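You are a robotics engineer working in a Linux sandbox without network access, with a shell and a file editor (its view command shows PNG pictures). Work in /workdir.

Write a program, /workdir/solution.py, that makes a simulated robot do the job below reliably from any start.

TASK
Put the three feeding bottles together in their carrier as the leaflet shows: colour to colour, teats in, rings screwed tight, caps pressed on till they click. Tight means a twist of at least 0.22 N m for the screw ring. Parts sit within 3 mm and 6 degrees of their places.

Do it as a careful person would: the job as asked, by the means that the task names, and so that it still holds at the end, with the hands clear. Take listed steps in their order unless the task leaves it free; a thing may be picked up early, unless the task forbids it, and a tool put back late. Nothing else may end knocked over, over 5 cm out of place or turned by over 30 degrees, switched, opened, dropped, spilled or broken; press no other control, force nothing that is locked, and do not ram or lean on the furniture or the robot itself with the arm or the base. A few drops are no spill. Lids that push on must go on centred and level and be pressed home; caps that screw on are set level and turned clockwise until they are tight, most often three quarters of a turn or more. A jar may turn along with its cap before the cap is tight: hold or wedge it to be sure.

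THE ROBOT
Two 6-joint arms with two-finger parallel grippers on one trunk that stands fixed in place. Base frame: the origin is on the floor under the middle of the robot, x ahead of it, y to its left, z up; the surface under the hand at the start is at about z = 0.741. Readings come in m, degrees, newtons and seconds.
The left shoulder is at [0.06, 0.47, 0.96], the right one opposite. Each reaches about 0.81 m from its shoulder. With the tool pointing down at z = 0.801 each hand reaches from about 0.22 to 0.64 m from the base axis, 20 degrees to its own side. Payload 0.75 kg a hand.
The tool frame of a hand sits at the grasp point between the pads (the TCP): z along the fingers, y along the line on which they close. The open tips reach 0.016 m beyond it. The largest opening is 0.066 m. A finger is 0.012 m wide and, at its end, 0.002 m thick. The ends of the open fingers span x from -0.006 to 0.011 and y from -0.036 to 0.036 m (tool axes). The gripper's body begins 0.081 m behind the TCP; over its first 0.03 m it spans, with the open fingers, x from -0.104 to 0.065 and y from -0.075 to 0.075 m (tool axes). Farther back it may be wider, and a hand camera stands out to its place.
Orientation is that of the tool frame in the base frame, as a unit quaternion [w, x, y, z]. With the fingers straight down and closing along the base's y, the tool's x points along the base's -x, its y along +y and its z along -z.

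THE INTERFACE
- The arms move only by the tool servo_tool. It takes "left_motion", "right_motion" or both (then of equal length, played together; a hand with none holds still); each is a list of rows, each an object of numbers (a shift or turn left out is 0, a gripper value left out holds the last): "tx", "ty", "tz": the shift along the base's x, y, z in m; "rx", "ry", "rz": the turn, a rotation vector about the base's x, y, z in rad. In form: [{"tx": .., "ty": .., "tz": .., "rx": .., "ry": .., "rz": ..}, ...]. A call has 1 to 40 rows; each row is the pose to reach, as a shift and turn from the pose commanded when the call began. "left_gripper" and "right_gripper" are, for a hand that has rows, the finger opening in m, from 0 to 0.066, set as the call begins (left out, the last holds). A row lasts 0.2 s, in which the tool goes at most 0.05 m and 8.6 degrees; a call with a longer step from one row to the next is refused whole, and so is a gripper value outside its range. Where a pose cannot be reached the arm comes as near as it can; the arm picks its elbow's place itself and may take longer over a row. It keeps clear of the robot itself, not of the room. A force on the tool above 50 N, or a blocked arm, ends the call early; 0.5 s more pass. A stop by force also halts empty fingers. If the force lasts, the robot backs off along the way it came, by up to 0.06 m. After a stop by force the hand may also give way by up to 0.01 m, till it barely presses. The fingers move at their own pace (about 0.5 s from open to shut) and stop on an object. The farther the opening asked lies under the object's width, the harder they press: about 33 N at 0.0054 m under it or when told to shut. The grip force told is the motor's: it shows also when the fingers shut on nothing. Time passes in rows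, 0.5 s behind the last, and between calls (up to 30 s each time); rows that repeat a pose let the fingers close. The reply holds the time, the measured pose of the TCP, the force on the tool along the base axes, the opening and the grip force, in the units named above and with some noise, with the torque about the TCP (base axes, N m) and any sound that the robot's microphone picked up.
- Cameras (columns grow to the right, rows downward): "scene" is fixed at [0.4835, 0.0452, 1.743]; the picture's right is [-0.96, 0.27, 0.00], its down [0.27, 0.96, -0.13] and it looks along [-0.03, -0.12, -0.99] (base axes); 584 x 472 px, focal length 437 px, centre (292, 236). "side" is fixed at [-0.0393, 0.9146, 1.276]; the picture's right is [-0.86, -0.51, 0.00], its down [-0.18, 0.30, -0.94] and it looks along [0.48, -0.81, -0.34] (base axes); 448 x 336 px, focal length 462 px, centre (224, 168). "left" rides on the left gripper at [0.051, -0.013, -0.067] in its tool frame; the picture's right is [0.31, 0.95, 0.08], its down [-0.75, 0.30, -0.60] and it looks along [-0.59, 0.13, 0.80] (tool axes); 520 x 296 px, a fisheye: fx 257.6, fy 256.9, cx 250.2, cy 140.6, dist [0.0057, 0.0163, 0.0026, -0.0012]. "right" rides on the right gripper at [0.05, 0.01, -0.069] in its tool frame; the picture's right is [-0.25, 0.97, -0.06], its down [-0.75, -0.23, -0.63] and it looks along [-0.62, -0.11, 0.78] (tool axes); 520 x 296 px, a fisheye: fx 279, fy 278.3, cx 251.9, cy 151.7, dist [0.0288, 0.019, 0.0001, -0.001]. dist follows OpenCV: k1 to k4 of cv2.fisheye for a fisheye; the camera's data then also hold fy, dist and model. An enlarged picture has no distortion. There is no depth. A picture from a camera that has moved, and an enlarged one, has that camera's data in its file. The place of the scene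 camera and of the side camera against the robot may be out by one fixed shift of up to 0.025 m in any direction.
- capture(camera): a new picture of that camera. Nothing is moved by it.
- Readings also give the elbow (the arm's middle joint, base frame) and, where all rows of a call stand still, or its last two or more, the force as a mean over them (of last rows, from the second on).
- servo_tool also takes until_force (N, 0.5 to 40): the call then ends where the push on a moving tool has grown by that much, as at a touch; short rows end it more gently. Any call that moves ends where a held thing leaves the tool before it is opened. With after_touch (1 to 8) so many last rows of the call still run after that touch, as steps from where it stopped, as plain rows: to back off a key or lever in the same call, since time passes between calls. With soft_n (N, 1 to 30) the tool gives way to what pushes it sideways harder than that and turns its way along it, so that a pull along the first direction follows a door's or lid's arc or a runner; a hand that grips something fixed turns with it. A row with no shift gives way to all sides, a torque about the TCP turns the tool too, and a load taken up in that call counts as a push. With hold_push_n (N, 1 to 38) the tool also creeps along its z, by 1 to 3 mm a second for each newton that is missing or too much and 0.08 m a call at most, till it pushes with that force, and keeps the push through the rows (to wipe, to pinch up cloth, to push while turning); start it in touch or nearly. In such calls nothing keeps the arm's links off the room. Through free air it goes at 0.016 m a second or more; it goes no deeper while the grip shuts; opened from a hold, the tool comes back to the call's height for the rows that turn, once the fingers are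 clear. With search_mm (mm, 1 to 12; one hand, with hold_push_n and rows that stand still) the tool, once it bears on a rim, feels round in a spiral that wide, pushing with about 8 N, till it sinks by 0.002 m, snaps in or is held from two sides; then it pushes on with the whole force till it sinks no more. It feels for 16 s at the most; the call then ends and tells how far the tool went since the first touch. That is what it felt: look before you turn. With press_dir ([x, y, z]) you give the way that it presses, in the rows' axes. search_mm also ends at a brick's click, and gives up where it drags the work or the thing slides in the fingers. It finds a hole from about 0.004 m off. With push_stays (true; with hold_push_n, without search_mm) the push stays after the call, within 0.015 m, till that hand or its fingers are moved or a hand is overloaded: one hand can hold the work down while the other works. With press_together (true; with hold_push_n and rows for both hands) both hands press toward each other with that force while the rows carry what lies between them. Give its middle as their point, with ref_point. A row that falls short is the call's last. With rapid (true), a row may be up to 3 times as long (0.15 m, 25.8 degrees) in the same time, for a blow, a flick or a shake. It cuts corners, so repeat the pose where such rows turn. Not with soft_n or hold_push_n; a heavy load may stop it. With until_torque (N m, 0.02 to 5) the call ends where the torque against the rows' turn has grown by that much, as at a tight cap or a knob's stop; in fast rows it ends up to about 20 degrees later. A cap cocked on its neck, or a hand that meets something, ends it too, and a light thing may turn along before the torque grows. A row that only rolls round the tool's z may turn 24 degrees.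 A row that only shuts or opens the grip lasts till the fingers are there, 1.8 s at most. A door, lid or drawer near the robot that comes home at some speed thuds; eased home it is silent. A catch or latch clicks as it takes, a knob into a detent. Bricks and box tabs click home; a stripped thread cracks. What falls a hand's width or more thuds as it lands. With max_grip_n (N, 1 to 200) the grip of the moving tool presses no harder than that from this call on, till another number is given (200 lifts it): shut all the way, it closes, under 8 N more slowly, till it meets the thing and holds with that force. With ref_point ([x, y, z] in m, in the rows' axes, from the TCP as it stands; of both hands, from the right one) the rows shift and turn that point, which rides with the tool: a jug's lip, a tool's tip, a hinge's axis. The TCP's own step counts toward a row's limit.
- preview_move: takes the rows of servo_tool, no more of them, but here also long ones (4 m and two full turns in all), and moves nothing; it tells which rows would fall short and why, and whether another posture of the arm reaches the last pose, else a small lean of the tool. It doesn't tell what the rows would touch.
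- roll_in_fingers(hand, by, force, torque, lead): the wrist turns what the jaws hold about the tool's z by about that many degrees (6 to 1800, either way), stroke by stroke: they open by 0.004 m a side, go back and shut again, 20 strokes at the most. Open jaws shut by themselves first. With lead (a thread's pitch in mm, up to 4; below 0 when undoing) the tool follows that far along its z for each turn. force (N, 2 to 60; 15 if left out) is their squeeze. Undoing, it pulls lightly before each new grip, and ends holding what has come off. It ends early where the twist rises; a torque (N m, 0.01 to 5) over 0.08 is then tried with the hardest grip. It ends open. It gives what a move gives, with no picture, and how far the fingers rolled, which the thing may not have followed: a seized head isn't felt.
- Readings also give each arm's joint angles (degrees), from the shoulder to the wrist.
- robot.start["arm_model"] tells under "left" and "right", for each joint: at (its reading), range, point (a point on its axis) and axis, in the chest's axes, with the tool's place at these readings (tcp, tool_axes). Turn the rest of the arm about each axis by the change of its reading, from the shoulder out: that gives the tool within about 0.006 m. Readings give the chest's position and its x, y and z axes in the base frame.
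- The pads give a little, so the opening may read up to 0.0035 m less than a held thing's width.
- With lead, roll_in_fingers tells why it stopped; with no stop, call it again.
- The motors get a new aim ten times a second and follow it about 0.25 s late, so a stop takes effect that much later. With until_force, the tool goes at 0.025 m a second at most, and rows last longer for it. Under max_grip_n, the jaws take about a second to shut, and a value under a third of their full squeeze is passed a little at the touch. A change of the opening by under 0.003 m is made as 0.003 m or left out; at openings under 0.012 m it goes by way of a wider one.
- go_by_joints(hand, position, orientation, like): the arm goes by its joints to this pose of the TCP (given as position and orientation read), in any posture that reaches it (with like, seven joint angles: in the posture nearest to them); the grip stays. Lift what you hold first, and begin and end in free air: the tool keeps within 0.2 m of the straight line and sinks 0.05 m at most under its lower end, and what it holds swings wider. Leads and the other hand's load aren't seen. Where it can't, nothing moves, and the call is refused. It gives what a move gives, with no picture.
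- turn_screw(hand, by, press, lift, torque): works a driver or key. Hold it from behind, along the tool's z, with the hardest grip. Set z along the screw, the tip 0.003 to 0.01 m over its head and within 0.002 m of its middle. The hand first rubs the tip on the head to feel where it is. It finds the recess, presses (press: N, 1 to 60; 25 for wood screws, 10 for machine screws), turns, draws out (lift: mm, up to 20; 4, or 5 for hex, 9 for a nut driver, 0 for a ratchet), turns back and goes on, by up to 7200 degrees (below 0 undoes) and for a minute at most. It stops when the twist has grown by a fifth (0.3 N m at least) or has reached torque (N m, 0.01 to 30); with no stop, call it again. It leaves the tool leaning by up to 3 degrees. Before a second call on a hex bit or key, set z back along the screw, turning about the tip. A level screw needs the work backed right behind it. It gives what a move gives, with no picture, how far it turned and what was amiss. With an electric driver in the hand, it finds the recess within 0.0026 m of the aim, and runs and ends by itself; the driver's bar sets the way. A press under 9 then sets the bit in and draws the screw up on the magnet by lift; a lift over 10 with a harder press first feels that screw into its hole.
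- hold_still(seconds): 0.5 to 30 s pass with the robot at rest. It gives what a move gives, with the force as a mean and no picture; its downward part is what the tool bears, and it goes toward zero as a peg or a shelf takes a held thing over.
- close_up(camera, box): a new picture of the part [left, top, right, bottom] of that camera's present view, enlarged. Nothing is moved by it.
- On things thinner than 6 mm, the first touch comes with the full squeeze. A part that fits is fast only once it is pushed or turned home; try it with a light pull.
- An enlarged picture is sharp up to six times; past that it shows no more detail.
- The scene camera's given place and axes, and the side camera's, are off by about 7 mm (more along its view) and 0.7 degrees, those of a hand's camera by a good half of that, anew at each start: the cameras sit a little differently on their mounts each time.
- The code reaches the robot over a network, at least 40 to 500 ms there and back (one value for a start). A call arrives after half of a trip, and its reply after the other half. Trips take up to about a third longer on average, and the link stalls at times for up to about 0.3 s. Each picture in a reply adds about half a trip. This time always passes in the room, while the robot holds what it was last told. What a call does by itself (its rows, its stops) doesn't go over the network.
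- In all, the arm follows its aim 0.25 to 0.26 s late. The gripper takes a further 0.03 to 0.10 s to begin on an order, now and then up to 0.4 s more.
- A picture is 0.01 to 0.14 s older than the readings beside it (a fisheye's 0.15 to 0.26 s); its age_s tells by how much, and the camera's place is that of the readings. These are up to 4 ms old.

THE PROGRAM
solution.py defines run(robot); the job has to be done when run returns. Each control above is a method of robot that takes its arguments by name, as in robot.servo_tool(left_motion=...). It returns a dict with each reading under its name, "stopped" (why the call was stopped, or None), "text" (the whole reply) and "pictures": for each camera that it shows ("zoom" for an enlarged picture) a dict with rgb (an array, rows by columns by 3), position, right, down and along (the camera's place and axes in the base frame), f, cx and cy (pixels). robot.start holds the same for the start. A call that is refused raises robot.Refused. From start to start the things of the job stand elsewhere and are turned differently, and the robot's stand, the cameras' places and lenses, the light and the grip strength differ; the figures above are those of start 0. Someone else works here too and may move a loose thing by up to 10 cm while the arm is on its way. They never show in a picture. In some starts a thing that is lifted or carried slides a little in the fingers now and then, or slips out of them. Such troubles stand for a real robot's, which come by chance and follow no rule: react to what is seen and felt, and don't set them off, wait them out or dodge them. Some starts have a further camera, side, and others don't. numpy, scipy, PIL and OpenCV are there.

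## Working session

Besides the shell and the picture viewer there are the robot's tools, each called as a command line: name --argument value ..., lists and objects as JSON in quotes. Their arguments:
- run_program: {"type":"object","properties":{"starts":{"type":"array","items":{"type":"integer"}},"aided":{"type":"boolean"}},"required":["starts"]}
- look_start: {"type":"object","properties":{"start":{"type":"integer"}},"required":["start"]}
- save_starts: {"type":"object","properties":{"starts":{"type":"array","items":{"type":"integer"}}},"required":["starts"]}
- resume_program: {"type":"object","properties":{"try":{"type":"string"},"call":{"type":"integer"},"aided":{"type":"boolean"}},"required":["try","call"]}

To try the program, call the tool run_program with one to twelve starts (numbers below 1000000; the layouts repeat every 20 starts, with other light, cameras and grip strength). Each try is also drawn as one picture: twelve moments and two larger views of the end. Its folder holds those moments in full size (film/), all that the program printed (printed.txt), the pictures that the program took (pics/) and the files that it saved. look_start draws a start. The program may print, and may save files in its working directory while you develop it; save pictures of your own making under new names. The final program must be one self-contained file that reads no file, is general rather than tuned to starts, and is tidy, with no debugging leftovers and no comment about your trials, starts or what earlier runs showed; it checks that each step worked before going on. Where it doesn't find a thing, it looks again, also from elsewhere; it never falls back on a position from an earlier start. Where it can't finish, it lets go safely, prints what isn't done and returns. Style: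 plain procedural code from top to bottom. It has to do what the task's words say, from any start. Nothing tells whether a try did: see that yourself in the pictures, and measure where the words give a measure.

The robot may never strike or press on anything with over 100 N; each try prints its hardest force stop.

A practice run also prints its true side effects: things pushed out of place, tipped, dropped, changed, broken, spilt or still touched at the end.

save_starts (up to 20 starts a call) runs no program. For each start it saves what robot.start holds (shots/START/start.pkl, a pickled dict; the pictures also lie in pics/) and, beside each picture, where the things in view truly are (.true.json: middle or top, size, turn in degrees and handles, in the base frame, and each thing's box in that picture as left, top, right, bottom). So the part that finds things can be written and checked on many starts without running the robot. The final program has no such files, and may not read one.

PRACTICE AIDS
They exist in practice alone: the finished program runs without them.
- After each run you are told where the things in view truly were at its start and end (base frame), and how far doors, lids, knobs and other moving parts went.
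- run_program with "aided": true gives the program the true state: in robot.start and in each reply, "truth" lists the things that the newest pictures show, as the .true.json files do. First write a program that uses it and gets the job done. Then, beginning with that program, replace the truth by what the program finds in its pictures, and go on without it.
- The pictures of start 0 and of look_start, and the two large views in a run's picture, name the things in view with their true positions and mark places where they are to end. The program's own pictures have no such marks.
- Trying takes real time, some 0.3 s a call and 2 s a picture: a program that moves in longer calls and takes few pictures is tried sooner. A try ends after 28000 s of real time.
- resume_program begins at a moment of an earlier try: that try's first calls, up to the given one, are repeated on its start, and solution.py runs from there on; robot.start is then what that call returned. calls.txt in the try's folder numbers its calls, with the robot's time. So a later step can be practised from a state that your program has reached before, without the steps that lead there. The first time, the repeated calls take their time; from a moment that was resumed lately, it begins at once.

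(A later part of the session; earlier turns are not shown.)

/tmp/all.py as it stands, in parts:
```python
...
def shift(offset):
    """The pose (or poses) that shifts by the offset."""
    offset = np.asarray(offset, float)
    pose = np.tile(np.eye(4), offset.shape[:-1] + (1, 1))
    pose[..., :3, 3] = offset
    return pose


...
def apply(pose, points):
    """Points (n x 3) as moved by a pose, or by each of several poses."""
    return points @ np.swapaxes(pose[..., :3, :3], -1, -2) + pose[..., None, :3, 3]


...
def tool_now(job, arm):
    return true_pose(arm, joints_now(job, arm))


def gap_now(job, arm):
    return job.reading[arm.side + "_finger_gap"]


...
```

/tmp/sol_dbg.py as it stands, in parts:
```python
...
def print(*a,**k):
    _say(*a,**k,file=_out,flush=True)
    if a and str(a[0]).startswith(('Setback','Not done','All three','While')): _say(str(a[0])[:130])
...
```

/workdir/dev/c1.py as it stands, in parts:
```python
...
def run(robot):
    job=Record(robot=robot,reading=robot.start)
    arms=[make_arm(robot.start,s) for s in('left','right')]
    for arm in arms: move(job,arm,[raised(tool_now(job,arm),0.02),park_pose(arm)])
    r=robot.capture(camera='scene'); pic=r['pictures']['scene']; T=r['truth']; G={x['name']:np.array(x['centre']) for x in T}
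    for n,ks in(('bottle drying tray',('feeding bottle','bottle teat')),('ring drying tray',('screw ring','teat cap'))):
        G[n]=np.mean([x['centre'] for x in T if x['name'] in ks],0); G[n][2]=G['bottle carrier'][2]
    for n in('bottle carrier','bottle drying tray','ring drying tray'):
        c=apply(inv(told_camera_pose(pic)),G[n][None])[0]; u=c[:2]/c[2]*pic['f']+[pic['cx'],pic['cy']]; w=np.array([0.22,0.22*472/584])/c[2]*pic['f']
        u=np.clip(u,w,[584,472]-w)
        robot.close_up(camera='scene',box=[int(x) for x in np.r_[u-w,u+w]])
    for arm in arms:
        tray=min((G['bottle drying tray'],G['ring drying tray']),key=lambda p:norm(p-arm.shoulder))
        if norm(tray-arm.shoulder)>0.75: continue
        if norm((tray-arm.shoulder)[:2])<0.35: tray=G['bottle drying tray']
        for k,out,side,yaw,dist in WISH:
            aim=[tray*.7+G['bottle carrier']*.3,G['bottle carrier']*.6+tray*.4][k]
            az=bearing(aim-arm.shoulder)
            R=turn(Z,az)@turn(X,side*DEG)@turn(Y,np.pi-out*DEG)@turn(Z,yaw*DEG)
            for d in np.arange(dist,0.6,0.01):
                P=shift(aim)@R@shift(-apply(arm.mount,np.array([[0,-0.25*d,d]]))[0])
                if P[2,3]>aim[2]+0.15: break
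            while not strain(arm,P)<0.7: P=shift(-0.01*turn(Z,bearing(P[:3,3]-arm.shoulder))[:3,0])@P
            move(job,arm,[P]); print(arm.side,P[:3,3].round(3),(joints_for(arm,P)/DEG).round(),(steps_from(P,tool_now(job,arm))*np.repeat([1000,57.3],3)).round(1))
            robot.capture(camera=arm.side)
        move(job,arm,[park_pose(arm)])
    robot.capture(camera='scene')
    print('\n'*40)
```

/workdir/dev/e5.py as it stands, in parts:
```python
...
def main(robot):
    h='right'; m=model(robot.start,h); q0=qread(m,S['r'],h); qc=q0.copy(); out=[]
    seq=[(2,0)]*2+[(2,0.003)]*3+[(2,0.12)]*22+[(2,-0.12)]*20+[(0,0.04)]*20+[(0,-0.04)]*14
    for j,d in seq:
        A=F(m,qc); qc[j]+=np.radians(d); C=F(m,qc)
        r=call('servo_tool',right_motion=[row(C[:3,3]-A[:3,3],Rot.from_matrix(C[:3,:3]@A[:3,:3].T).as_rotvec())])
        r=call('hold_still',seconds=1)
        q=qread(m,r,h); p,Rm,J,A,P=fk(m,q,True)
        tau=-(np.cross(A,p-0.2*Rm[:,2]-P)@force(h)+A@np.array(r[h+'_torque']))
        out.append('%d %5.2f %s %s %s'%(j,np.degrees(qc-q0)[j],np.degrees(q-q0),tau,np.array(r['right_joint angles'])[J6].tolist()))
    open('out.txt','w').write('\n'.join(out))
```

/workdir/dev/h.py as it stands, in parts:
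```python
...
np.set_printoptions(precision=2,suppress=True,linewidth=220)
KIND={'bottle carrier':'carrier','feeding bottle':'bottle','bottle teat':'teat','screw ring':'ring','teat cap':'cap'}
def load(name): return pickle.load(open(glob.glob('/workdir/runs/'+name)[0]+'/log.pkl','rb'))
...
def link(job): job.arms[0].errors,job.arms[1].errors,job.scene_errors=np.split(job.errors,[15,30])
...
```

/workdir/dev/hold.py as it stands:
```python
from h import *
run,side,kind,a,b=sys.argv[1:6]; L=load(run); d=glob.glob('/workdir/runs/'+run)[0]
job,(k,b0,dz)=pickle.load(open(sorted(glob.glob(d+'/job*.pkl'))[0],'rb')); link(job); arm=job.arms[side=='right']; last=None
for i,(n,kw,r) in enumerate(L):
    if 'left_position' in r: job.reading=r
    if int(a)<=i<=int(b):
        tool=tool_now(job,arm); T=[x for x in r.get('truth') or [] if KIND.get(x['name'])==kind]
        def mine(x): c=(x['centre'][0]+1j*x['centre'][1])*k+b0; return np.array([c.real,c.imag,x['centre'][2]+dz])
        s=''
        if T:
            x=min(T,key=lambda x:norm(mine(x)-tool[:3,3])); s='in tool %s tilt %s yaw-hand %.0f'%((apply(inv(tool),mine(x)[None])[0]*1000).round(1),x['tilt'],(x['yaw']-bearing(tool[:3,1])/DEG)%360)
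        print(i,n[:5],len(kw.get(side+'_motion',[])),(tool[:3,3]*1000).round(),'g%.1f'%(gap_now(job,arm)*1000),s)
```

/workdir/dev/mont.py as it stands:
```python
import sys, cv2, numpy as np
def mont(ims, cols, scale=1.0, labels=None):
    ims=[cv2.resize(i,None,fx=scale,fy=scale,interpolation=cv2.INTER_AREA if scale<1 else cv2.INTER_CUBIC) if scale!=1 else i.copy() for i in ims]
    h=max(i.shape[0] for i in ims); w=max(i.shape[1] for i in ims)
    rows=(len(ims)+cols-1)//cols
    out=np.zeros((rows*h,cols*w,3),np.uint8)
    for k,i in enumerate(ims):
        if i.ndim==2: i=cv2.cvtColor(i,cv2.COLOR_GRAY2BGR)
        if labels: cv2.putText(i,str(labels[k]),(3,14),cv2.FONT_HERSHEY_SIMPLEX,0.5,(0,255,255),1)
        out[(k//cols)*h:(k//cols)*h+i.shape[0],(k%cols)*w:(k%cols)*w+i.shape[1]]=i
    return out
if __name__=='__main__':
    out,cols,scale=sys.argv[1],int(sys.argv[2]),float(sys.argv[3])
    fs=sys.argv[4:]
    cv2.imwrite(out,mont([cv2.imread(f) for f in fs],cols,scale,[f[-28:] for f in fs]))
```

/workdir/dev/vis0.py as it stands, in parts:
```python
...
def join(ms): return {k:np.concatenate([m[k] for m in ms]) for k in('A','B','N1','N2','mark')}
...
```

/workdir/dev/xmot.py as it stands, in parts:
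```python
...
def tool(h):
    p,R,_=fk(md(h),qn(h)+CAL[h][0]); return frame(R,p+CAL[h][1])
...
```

View /workdir/v/b.png

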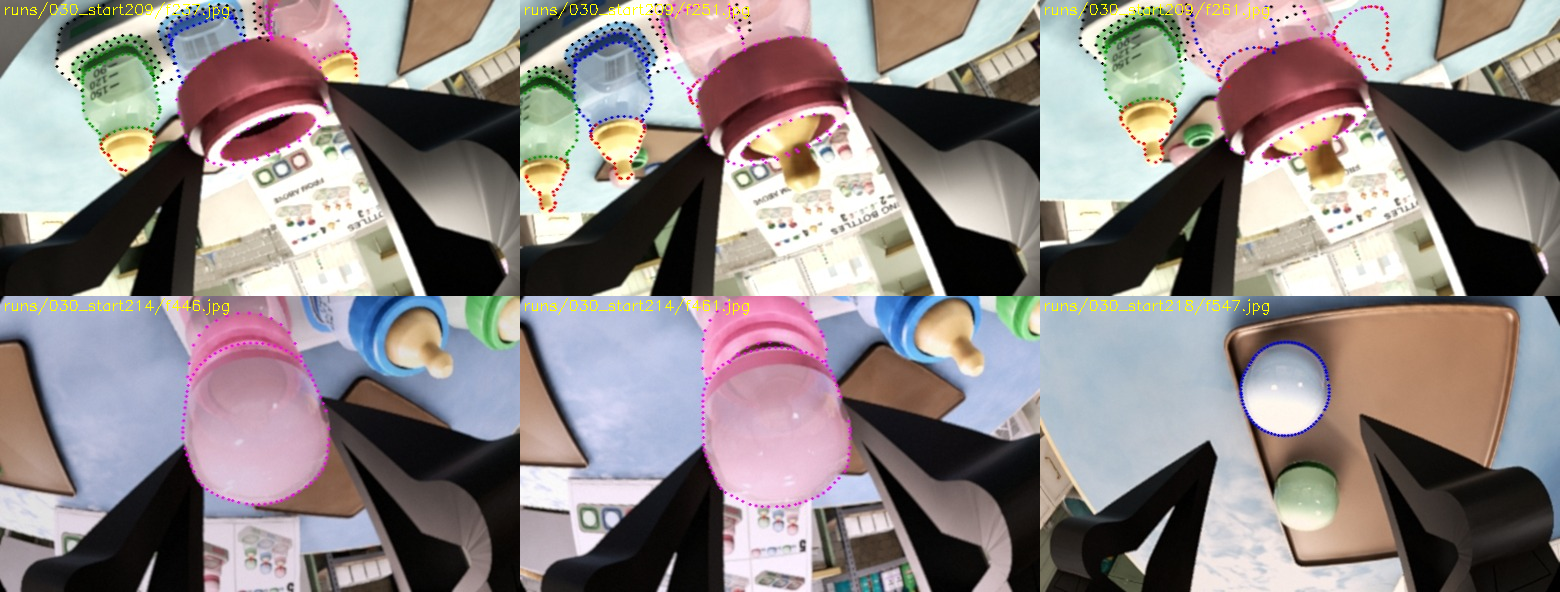

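```bash
cd /workdir && python3 - <<'EOF'
import sys; sys.path.insert(0,'dev')
from h import *
L=load('030_start218'); n,k,r=L[553]
print((np.array([list(x.values()) for x in k['right_motion']])*np.repeat([1000,57.3],3)).round()[::3].T); print([l for l in r['text'].split('\n') if 'right' in l and ':' in l and not l.startswith('right_')], L[552][2]['t'], r['t'], L[551][2]['right_joint angles'], r['right_joint angles'])
for i in (547,549,550,551,552,553,554,555,556,557):
    print(i,[(x['name'][-9:],x['centre'],x['yaw'],x.get('tilt')) for x in L[i][2].get('truth') or [] if x['name'] in('ring drying tray','bottle carrier','teat cap')])
EOF
grep -A8 -m1 '==== pink ring' runs/030_start209/out.txt | cut -c1-150;  python3 - <<'EOF'
import sys; sys.path.insert(0,'/workdir/dev')
from h import *
L=load('030_start209'); last=None
for i in range(len(L)):
    T=[(x['name'][-4:],x['centre'][:2]) for x in L[i][2].get('truth') or [] if x['name'] in('ring drying tray','teat cap')]
    if T and (40<i<56 or 226<i<238) and T!=last: print(i,T)
    last=T
EOF
```

```text
[[  -8.  -31.  -54.  -77.  -97. -120. -143. -166. -190. -211. -215.]
 [   2.   26.   51.   75.  103.  127.  152.  176.  200.  222.  227.]
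 [  -2.   14.   30.   46.   66.   82.   99.  112.  120.  135.  138.]
 [  -0.   -1.   -1.   -1.   -1.   -2.   -2.   -3.    2.    2.    2.]
 [   1.    0.   -1.   -2.   -3.   -4.   -6.   -6.    6.    6.    6.]
 [   4.   26.   48.   71.   93.  116.  138.  160. -177. -156. -152.]]
==== pink ring call 215 t 361
   grasp right cost 2.20 tilt 42 strain 0.25 crowd 0.32 [ 37.  62.  53. -30.  28.  42.]
    #218 fit ring sup 0.78 share 0.85 d[-1.3 -0.2  0.   0.   0.   0. ] E[-0.7 -0.5 -0. ] tilt 0/0
      [220]  off[ 0.2  1.2  0.1 -0.  -0.  -0.2] F[-8. -7.  2.] T0.10 g66.1
      gap 49.5 force 33
    #223 fit held ring sup 0.68 share 0.82 d[ 0.9 -0.9  0.7 -0.4  0.6  0. ] E[-1.2 -0.6 -0.1] tilt 1/2
   place cost 0.37 [ 77.  49.  60. -43.  69.  94.]
    #225 fit held ring sup 0.48 share 0.79 d[ 0.5  0.8 -3.8 -3.6 -1.  -0. ] E[-0.   1.4  3.7] tilt 11/4
    #225 fit held ring sup 0.69 share 0.79 d[ 1.8  0.7 -4.6 -8.9 -1.4 -1.4] E[1.3 1.3 3. ] tilt 11/9
41 [(' cap', [0.491, -0.263]), (' cap', [0.557, -0.22]), (' cap', [0.66, -0.182]), ('tray', [0.558, -0.172])]
54 [(' cap', [0.491, -0.263]), (' cap', [0.557, -0.22]), (' cap', [0.66, -0.182])]Traceback (most recent call last):
  File "<stdin>", line 4, in <module>
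KeyError: 't'
```

```bash
cd /workdir && python3 - <<'EOF'
import sys; sys.path.insert(0,'dev')
from h import *
L=load('030_start218'); n,k,r=L[553]
print([l for l in r['text'].split('\n') if 'right' in l and ':' in l and not l.startswith('right_')], L[551][2]['t'], r['t'], L[551][2]['right_joint angles'], r['right_joint angles'])
last=None
for i in range(540,len(L)):
    T=[(x['name'][-4:],x['centre'],x['yaw']) for x in L[i][2].get('truth') or [] if x['name'] in('ring drying tray','bottle carrier')]
    if T!=last and len(T)>1: print(i,T)
    if len(T)>1: last=T
L=load('030_start209'); last=None
for i in range(214,228):
    T=[(x['name'][-4:],x['centre']) for x in L[i][2].get('truth') or [] if x['name'] in('ring drying tray','teat cap','screw ring')]
    if T!=last: print(i,T)
    last=T
n,k,r=L[224];print((np.array([list(x.values()) for x in k['right_motion']])*np.repeat([1000,57.3],3)).round()[::2].T); print([l for l in r['text'].split('\n') if 'right' in l and ':' in l and not l.startswith('right_')],L[222][2]['t'], r['t'], L[222][2]['right_joint angles'], r['right_joint angles'])
EOF
python3 dev/hold.py 030_start209 right ring 219 225
```

```text
["right joints allow a turn about the tool's z of: [330.0, -10.0]"] 1026.9 1034.8 [25.9, 38.3, 0.0, 84.1, 1.2, 58.5, 12.2] [62.7, 29.3, 0.0, 68.6, 0.8, 81.3, -158.7]
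540 [('rier', [0.309, -0.005, 0.764], -108.0), ('tray', [0.562, -0.171, 0.751], -77.0)]
550 [('rier', [0.309, -0.005, 0.764], -108.0), ('tray', [0.56, -0.165, 0.751], -77.0)]
551 [('rier', [0.309, -0.005, 0.764], -108.0), ('tray', [0.559, -0.166, 0.765], -77.0)]
553 [('rier', [0.225, 0.021, 0.764], -94.0), ('tray', [0.373, -0.039, 0.751], -4.0)]
565 [('rier', [0.225, 0.021, 0.764], -94.0), ('tray', [0.372, -0.04, 0.751], -4.0)]
591 [('rier', [0.228, 0.021, 0.768], -94.0), ('tray', [0.372, -0.04, 0.751], -4.0)]
592 [('rier', [0.228, 0.021, 0.769], -94.0), ('tray', [0.372, -0.04, 0.751], -4.0)]
593 [('rier', [0.229, 0.021, 0.769], -94.0), ('tray', [0.372, -0.04, 0.751], -4.0)]
595 [('rier', [0.23, 0.021, 0.771], -94.0), ('tray', [0.372, -0.04, 0.751], -4.0)]
596 [('rier', [0.226, 0.021, 0.764], -94.0), ('tray', [0.372, -0.04, 0.751], -4.0)]
599 [('rier', [0.225, 0.021, 0.764], -94.0), ('tray', [0.372, -0.04, 0.751], -4.0)]
600 [('rier', [0.225, 0.022, 0.764], -94.0), ('tray', [0.372, -0.04, 0.751], -4.0)]
601 [('rier', [0.226, 0.021, 0.764], -94.0), ('tray', [0.372, -0.04, 0.751], -4.0)]
603 [('rier', [0.226, 0.022, 0.764], -94.0), ('tray', [0.372, -0.04, 0.751], -4.0)]
604 [('rier', [0.225, 0.022, 0.764], -94.0), ('tray', [0.372, -0.04, 0.751], -4.0)]
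605 [('rier', [0.226, 0.022, 0.764], -94.0), ('tray', [0.372, -0.04, 0.751], -4.0)]
606 [('rier', [0.225, 0.022, 0.764], -94.0), ('tray', [0.372, -0.04, 0.751], -4.0)]
608 [('rier', [0.221, 0.025, 0.767], -90.0), ('tray', [0.372, -0.04, 0.751], -4.0)]
609 [('rier', [0.221, 0.025, 0.766], -90.0), ('tray', [0.372, -0.04, 0.751], -4.0)]
610 [('rier', [0.222, 0.025, 0.764], -90.0), ('tray', [0.372, -0.04, 0.751], -4.0)]
623 [('rier', [0.222, 0.025, 0.764], -90.0), ('tray', [0.374, -0.037, 0.751], -4.0)]
624 [('rier', [0.222, 0.025, 0.764], -90.0), ('tray', [0.376, -0.035, 0.751], -4.0)]
625 [('rier', [0.222, 0.025, 0.764], -90.0), ('tray', [0.377, -0.033, 0.751], -3.0)]
626 [('rier', [0.222, 0.025, 0.764], -90.0), ('tray', [0.378, -0.032, 0.751], -3.0)]
627 [('rier', [0.222, 0.025, 0.764], -90.0), ('tray', [0.368, -0.028, 0.751], -4.0)]
214 [('ring', [0.637, -0.084, 0.758]), (' cap', [0.491, -0.263, 0.766]), ('ring', [0.54, -0.143, 0.758]), (' cap', [0.557, -0.22, 0.766]), ('ring', [0.464, -0.168, 0.758]), (' cap', [0.66, -0.182, 0.766]), ('tray', [0.558, -0.172, 0.75])]
216 [('ring', [0.637, -0.084, 0.758]), (' cap', [0.491, -0.263, 0.766]), ('ring', [0.54, -0.143, 0.758]), (' cap', [0.557, -0.22, 0.766]), ('ring', [0.464, -0.168, 0.758]), (' cap', [0.66, -0.182, 0.766])]
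217 [('ring', [0.637, -0.084, 0.758]), (' cap', [0.491, -0.263, 0.766]), ('ring', [0.596, -0.147, 0.758]), (' cap', [0.557, -0.22, 0.766]), ('ring', [0.464, -0.168, 0.758]), (' cap', [0.66, -0.182, 0.766]), ('tray', [0.558, -0.172, 0.75])]
221 [('ring', [0.639, -0.085, 0.759]), (' cap', [0.51, -0.278, 0.766]), ('ring', [0.605, -0.157, 0.758]), (' cap', [0.57, -0.232, 0.766]), ('ring', [0.475, -0.185, 0.758]), (' cap', [0.67, -0.189, 0.767]), ('tray', [0.568, -0.183, 0.75])]
222 [('ring', [0.635, -0.087, 0.775]), (' cap', [0.506, -0.28, 0.769]), ('ring', [0.601, -0.159, 0.768]), (' cap', [0.565, -0.234, 0.771]), ('ring', [0.47, -0.187, 0.767]), (' cap', [0.666, -0.192, 0.773]), ('tray', [0.564, -0.185, 0.758])]
224 [('ring', [0.238, 0.027, 0.876]), (' cap', [0.506, -0.248, 0.766]), ('ring', [0.608, -0.138, 0.758]), (' cap', [0.575, -0.222, 0.766]), ('ring', [0.487, -0.191, 0.758]), (' cap', [0.693, -0.081, 0.767]), ('tray', [0.569, -0.172, 0.75])]
226 [('ring', [0.32, 0.065, 0.901]), (' cap', [0.506, -0.248, 0.766]), ('ring', [0.608, -0.138, 0.758]), (' cap', [0.575, -0.222, 0.766]), ('ring', [0.487, -0.191, 0.758]), (' cap', [0.693, -0.081, 0.767]), ('tray', [0.569, -0.172, 0.75])]
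227 [('ring', [0.318, 0.063, 0.874]), (' cap', [0.506, -0.248, 0.766]), ('ring', [0.608, -0.138, 0.758]), (' cap', [0.575, -0.222, 0.766]), ('ring', [0.487, -0.191, 0.758]), (' cap', [0.693, -0.081, 0.767]), ('tray', [0.569, -0.172, 0.75])]
[[  -3.   -4.   -5.  -32.  -90. -148. -206. -263. -321. -378. -404. -404. -404.]
 [  -1.    2.   -1.    6.   22.   39.   55.   72.   88.  107.  113.  113.  113.]
 [  -4.   51.  111.  142.  139.  137.  135.  134.  121.  122.   92.   77.   74.]
 [  -0.   -0.   -0.   -0.   -1.   -1.   -2.   -3.   -4.   -2.   -2.   -2.   -2.]
 [   1.   -0.   -0.    2.    6.    8.    8.    8.    6.    3.    2.    2.    2.]
 [   0.   -0.    0.    0.   -2.   -5.   -8.  -11.  -14.  -16.  -18.  -18.  -18.]]
["right joints allow a turn about the tool's z of: [70.0, -270.0]"] 382.7 389.2 [37.3, 59.7, 0.0, 54.3, -26.9, 30.9, 39.4] [85.3, 36.9, 0.0, 77.4, -43.8, 71.0, 102.4]
219 servo 6 [622. -94.  43.] g66.1 in tool [ 3.3  0.2 35.4] tilt 0 yaw-hand 259
220 servo 7 [635. -89.  25.] g66.1 in tool [ 2.2 -0.7 12.6] tilt 0 yaw-hand 260
221 servo 1 [637. -90.  26.] g49.5 in tool [ 1.5 -1.  12.9] tilt 1 yaw-hand 256
222 servo 6 [633. -92.  42.] g49.7 in tool [ 1.9 -0.7 12.9] tilt 1 yaw-hand 256
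223 captu 0 [633. -92.  42.] g49.7 in tool [ 1.9 -0.7 12.9] tilt 1 yaw-hand 256
224 servo 26 [237.  25. 150.] g47.2 in tool [ 7.5 -1.5 18. ] tilt 11 yaw-hand 255
225 captu 0 [237.  25. 150.] g47.2 in tool [ 7.5 -1.5 18. ] tilt 11 yaw-hand 255
```

```bash
cd /workdir && cat > dev/slides.py <<'EOF'
from h import *
for d in sorted(glob.glob('/workdir/runs/'+sys.argv[1]+'*')):
    if not glob.glob(d+'/job*.pkl'): continue
    L=pickle.load(open(d+'/log.pkl','rb'))
    job,(k,b0,dz)=pickle.load(open(sorted(glob.glob(d+'/job*.pkl'))[0],'rb')); link(job); prev={}; carries=0; ev=[]
    def mine(x): c=(x['centre'][0]+1j*x['centre'][1])*k+b0; return np.array([c.real,c.imag,x['centre'][2]+dz])
    for i,(n,kw,r) in enumerate(L):
        if n!='servo_tool': continue
        job.reading=r; side='left' if 'left_motion' in kw else 'right'; arm=job.arms[side=='right']; tool=tool_now(job,arm)
        T=[x for x in r.get('truth') or [] if x['name'] in KIND and x['name']!='bottle carrier']; now=None
        if r[side+'_grip_force']>3 and T:
            p=prev.get(side); T2=[x for x in T if not p or x['name']==p[0]] or T
            x=min(T2,key=lambda x:norm(mine(x)-(tool@shift(0.025*Z))[:3,3])); now=x['name'],apply(inv(tool),mine(x)[None])[0],tool[:3,3],gap_now(job,arm)
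            if p and p[0]==now[0] and norm(p[1])<0.07 and p[3]>0.002 and (norm(now[2]-p[2])>0.02 and (now[2]-p[2])[2]>-0.9*norm(now[2]-p[2])):
                carries+=1
                if norm(now[1]-p[1])>0.0026: ev.append('%d %s %s after %.0fmm'%(i,KIND[p[0]],((now[1]-p[1])*1000).round(),1000*norm(now[2]-p[2])))
        prev[side]=now
    print(d[-3:],carries,'; '.join(ev[:7]))
EOF
python3 dev/slides.py 030; python3 dev/slides.py 027;  python3 dev/slides.py 024; python3 - <<'EOF'
import pickle,glob
for s in (209,218,213):
    L=pickle.load(open('/workdir/runs/030_start%d/log.pkl'%s,'rb')); print([(x['name'][:6],x['size'],x.get('foot_top_z')) for x in L[4][2]['truth'] if 'tray' in x['name'] or 'carrier' in x['name']])
EOF
```

```text
209 31 224 ring [ 6. -1.  5.] after 428mm; 254 ring [-4. -0.  1.] after 445mm; 260 ring [ 2. -1. -0.] after 366mm; 270 ring [115.   8.  96.] after 316mm
210 35 70 bottle [ 1. -1. -2.] after 362mm; 100 bottle [ 2. -0. -2.] after 454mm; 129 bottle [-2.  0. -4.] after 473mm; 158 teat [-1.  1. -3.] after 364mm; 182 teat [-1.  2. -3.] after 318mm; 206 teat [-2.  1. -3.] after 456mm; 231 ring [ 2. -1.  1.] after 451mm
211 34 59 bottle [11.  2. 29.] after 31mm; 75 bottle [ 2. -0.  3.] after 408mm; 135 bottle [1. 0. 3.] after 139mm; 171 bottle [ 2. -0.  4.] after 148mm; 226 bottle [-2.  2. -3.] after 491mm
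212 44 
213 15 
214 69 92 bottle [-3. -0.  7.] after 204mm; 122 bottle [0. 0. 5.] after 48mm; 506 cap [3. 0. 3.] after 46mm; 533 cap [3. 1. 4.] after 352mm; 618 cap [ 3. -0.  1.] after 54mm
215 44 250 bottle [ 2. -0.  2.] after 508mm
217 5 61 bottle [-3.  1. -1.] after 406mm; 89 bottle [30.  2. 98.] after 205mm
218 46 611 cap [-2. -2. -4.] after 366mm; 622 cap [ 1. -0.  3.] after 345mm
219 34 71 bottle [-4.  1.  0.] after 409mm
104 8 61 bottle [1. 1. 3.] after 519mm; 90 bottle [-26.   1.  -9.] after 494mm
105 24 77 bottle [1. 1. 5.] after 375mm
106 39 199 teat [-2.  2. -0.] after 419mm
107 37 67 bottle [-1.  1. -2.] after 421mm; 97 bottle [-1. -1. -3.] after 489mm; 156 teat [ 1. -3. -1.] after 373mm; 195 teat [-2. -0. -1.] after 266mm; 286 teat [ 1. -2.  1.] after 269mm
108 7 113 bottle [-2.  1.  2.] after 528mm
101 16 103 bottle [ 1. -1.  6.] after 266mm
102 12 
103 21 82 bottle [-2. -1. -0.] after 449mm
[('bottle', [0.231, 0.083, 0.035], [0.744, 0.779]), ('bottle', [0.199, 0.253, 0.012], [0.744, 0.756])]
[('bottle', [0.245, 0.088, 0.037], [0.745, 0.782]), ('bottle', [0.196, 0.255, 0.011], [0.745, 0.756])]
[('bottle', [0.254, 0.091, 0.038], [0.75, 0.788]), ('bottle', [0.198, 0.249, 0.011], [0.75, 0.761])]
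```

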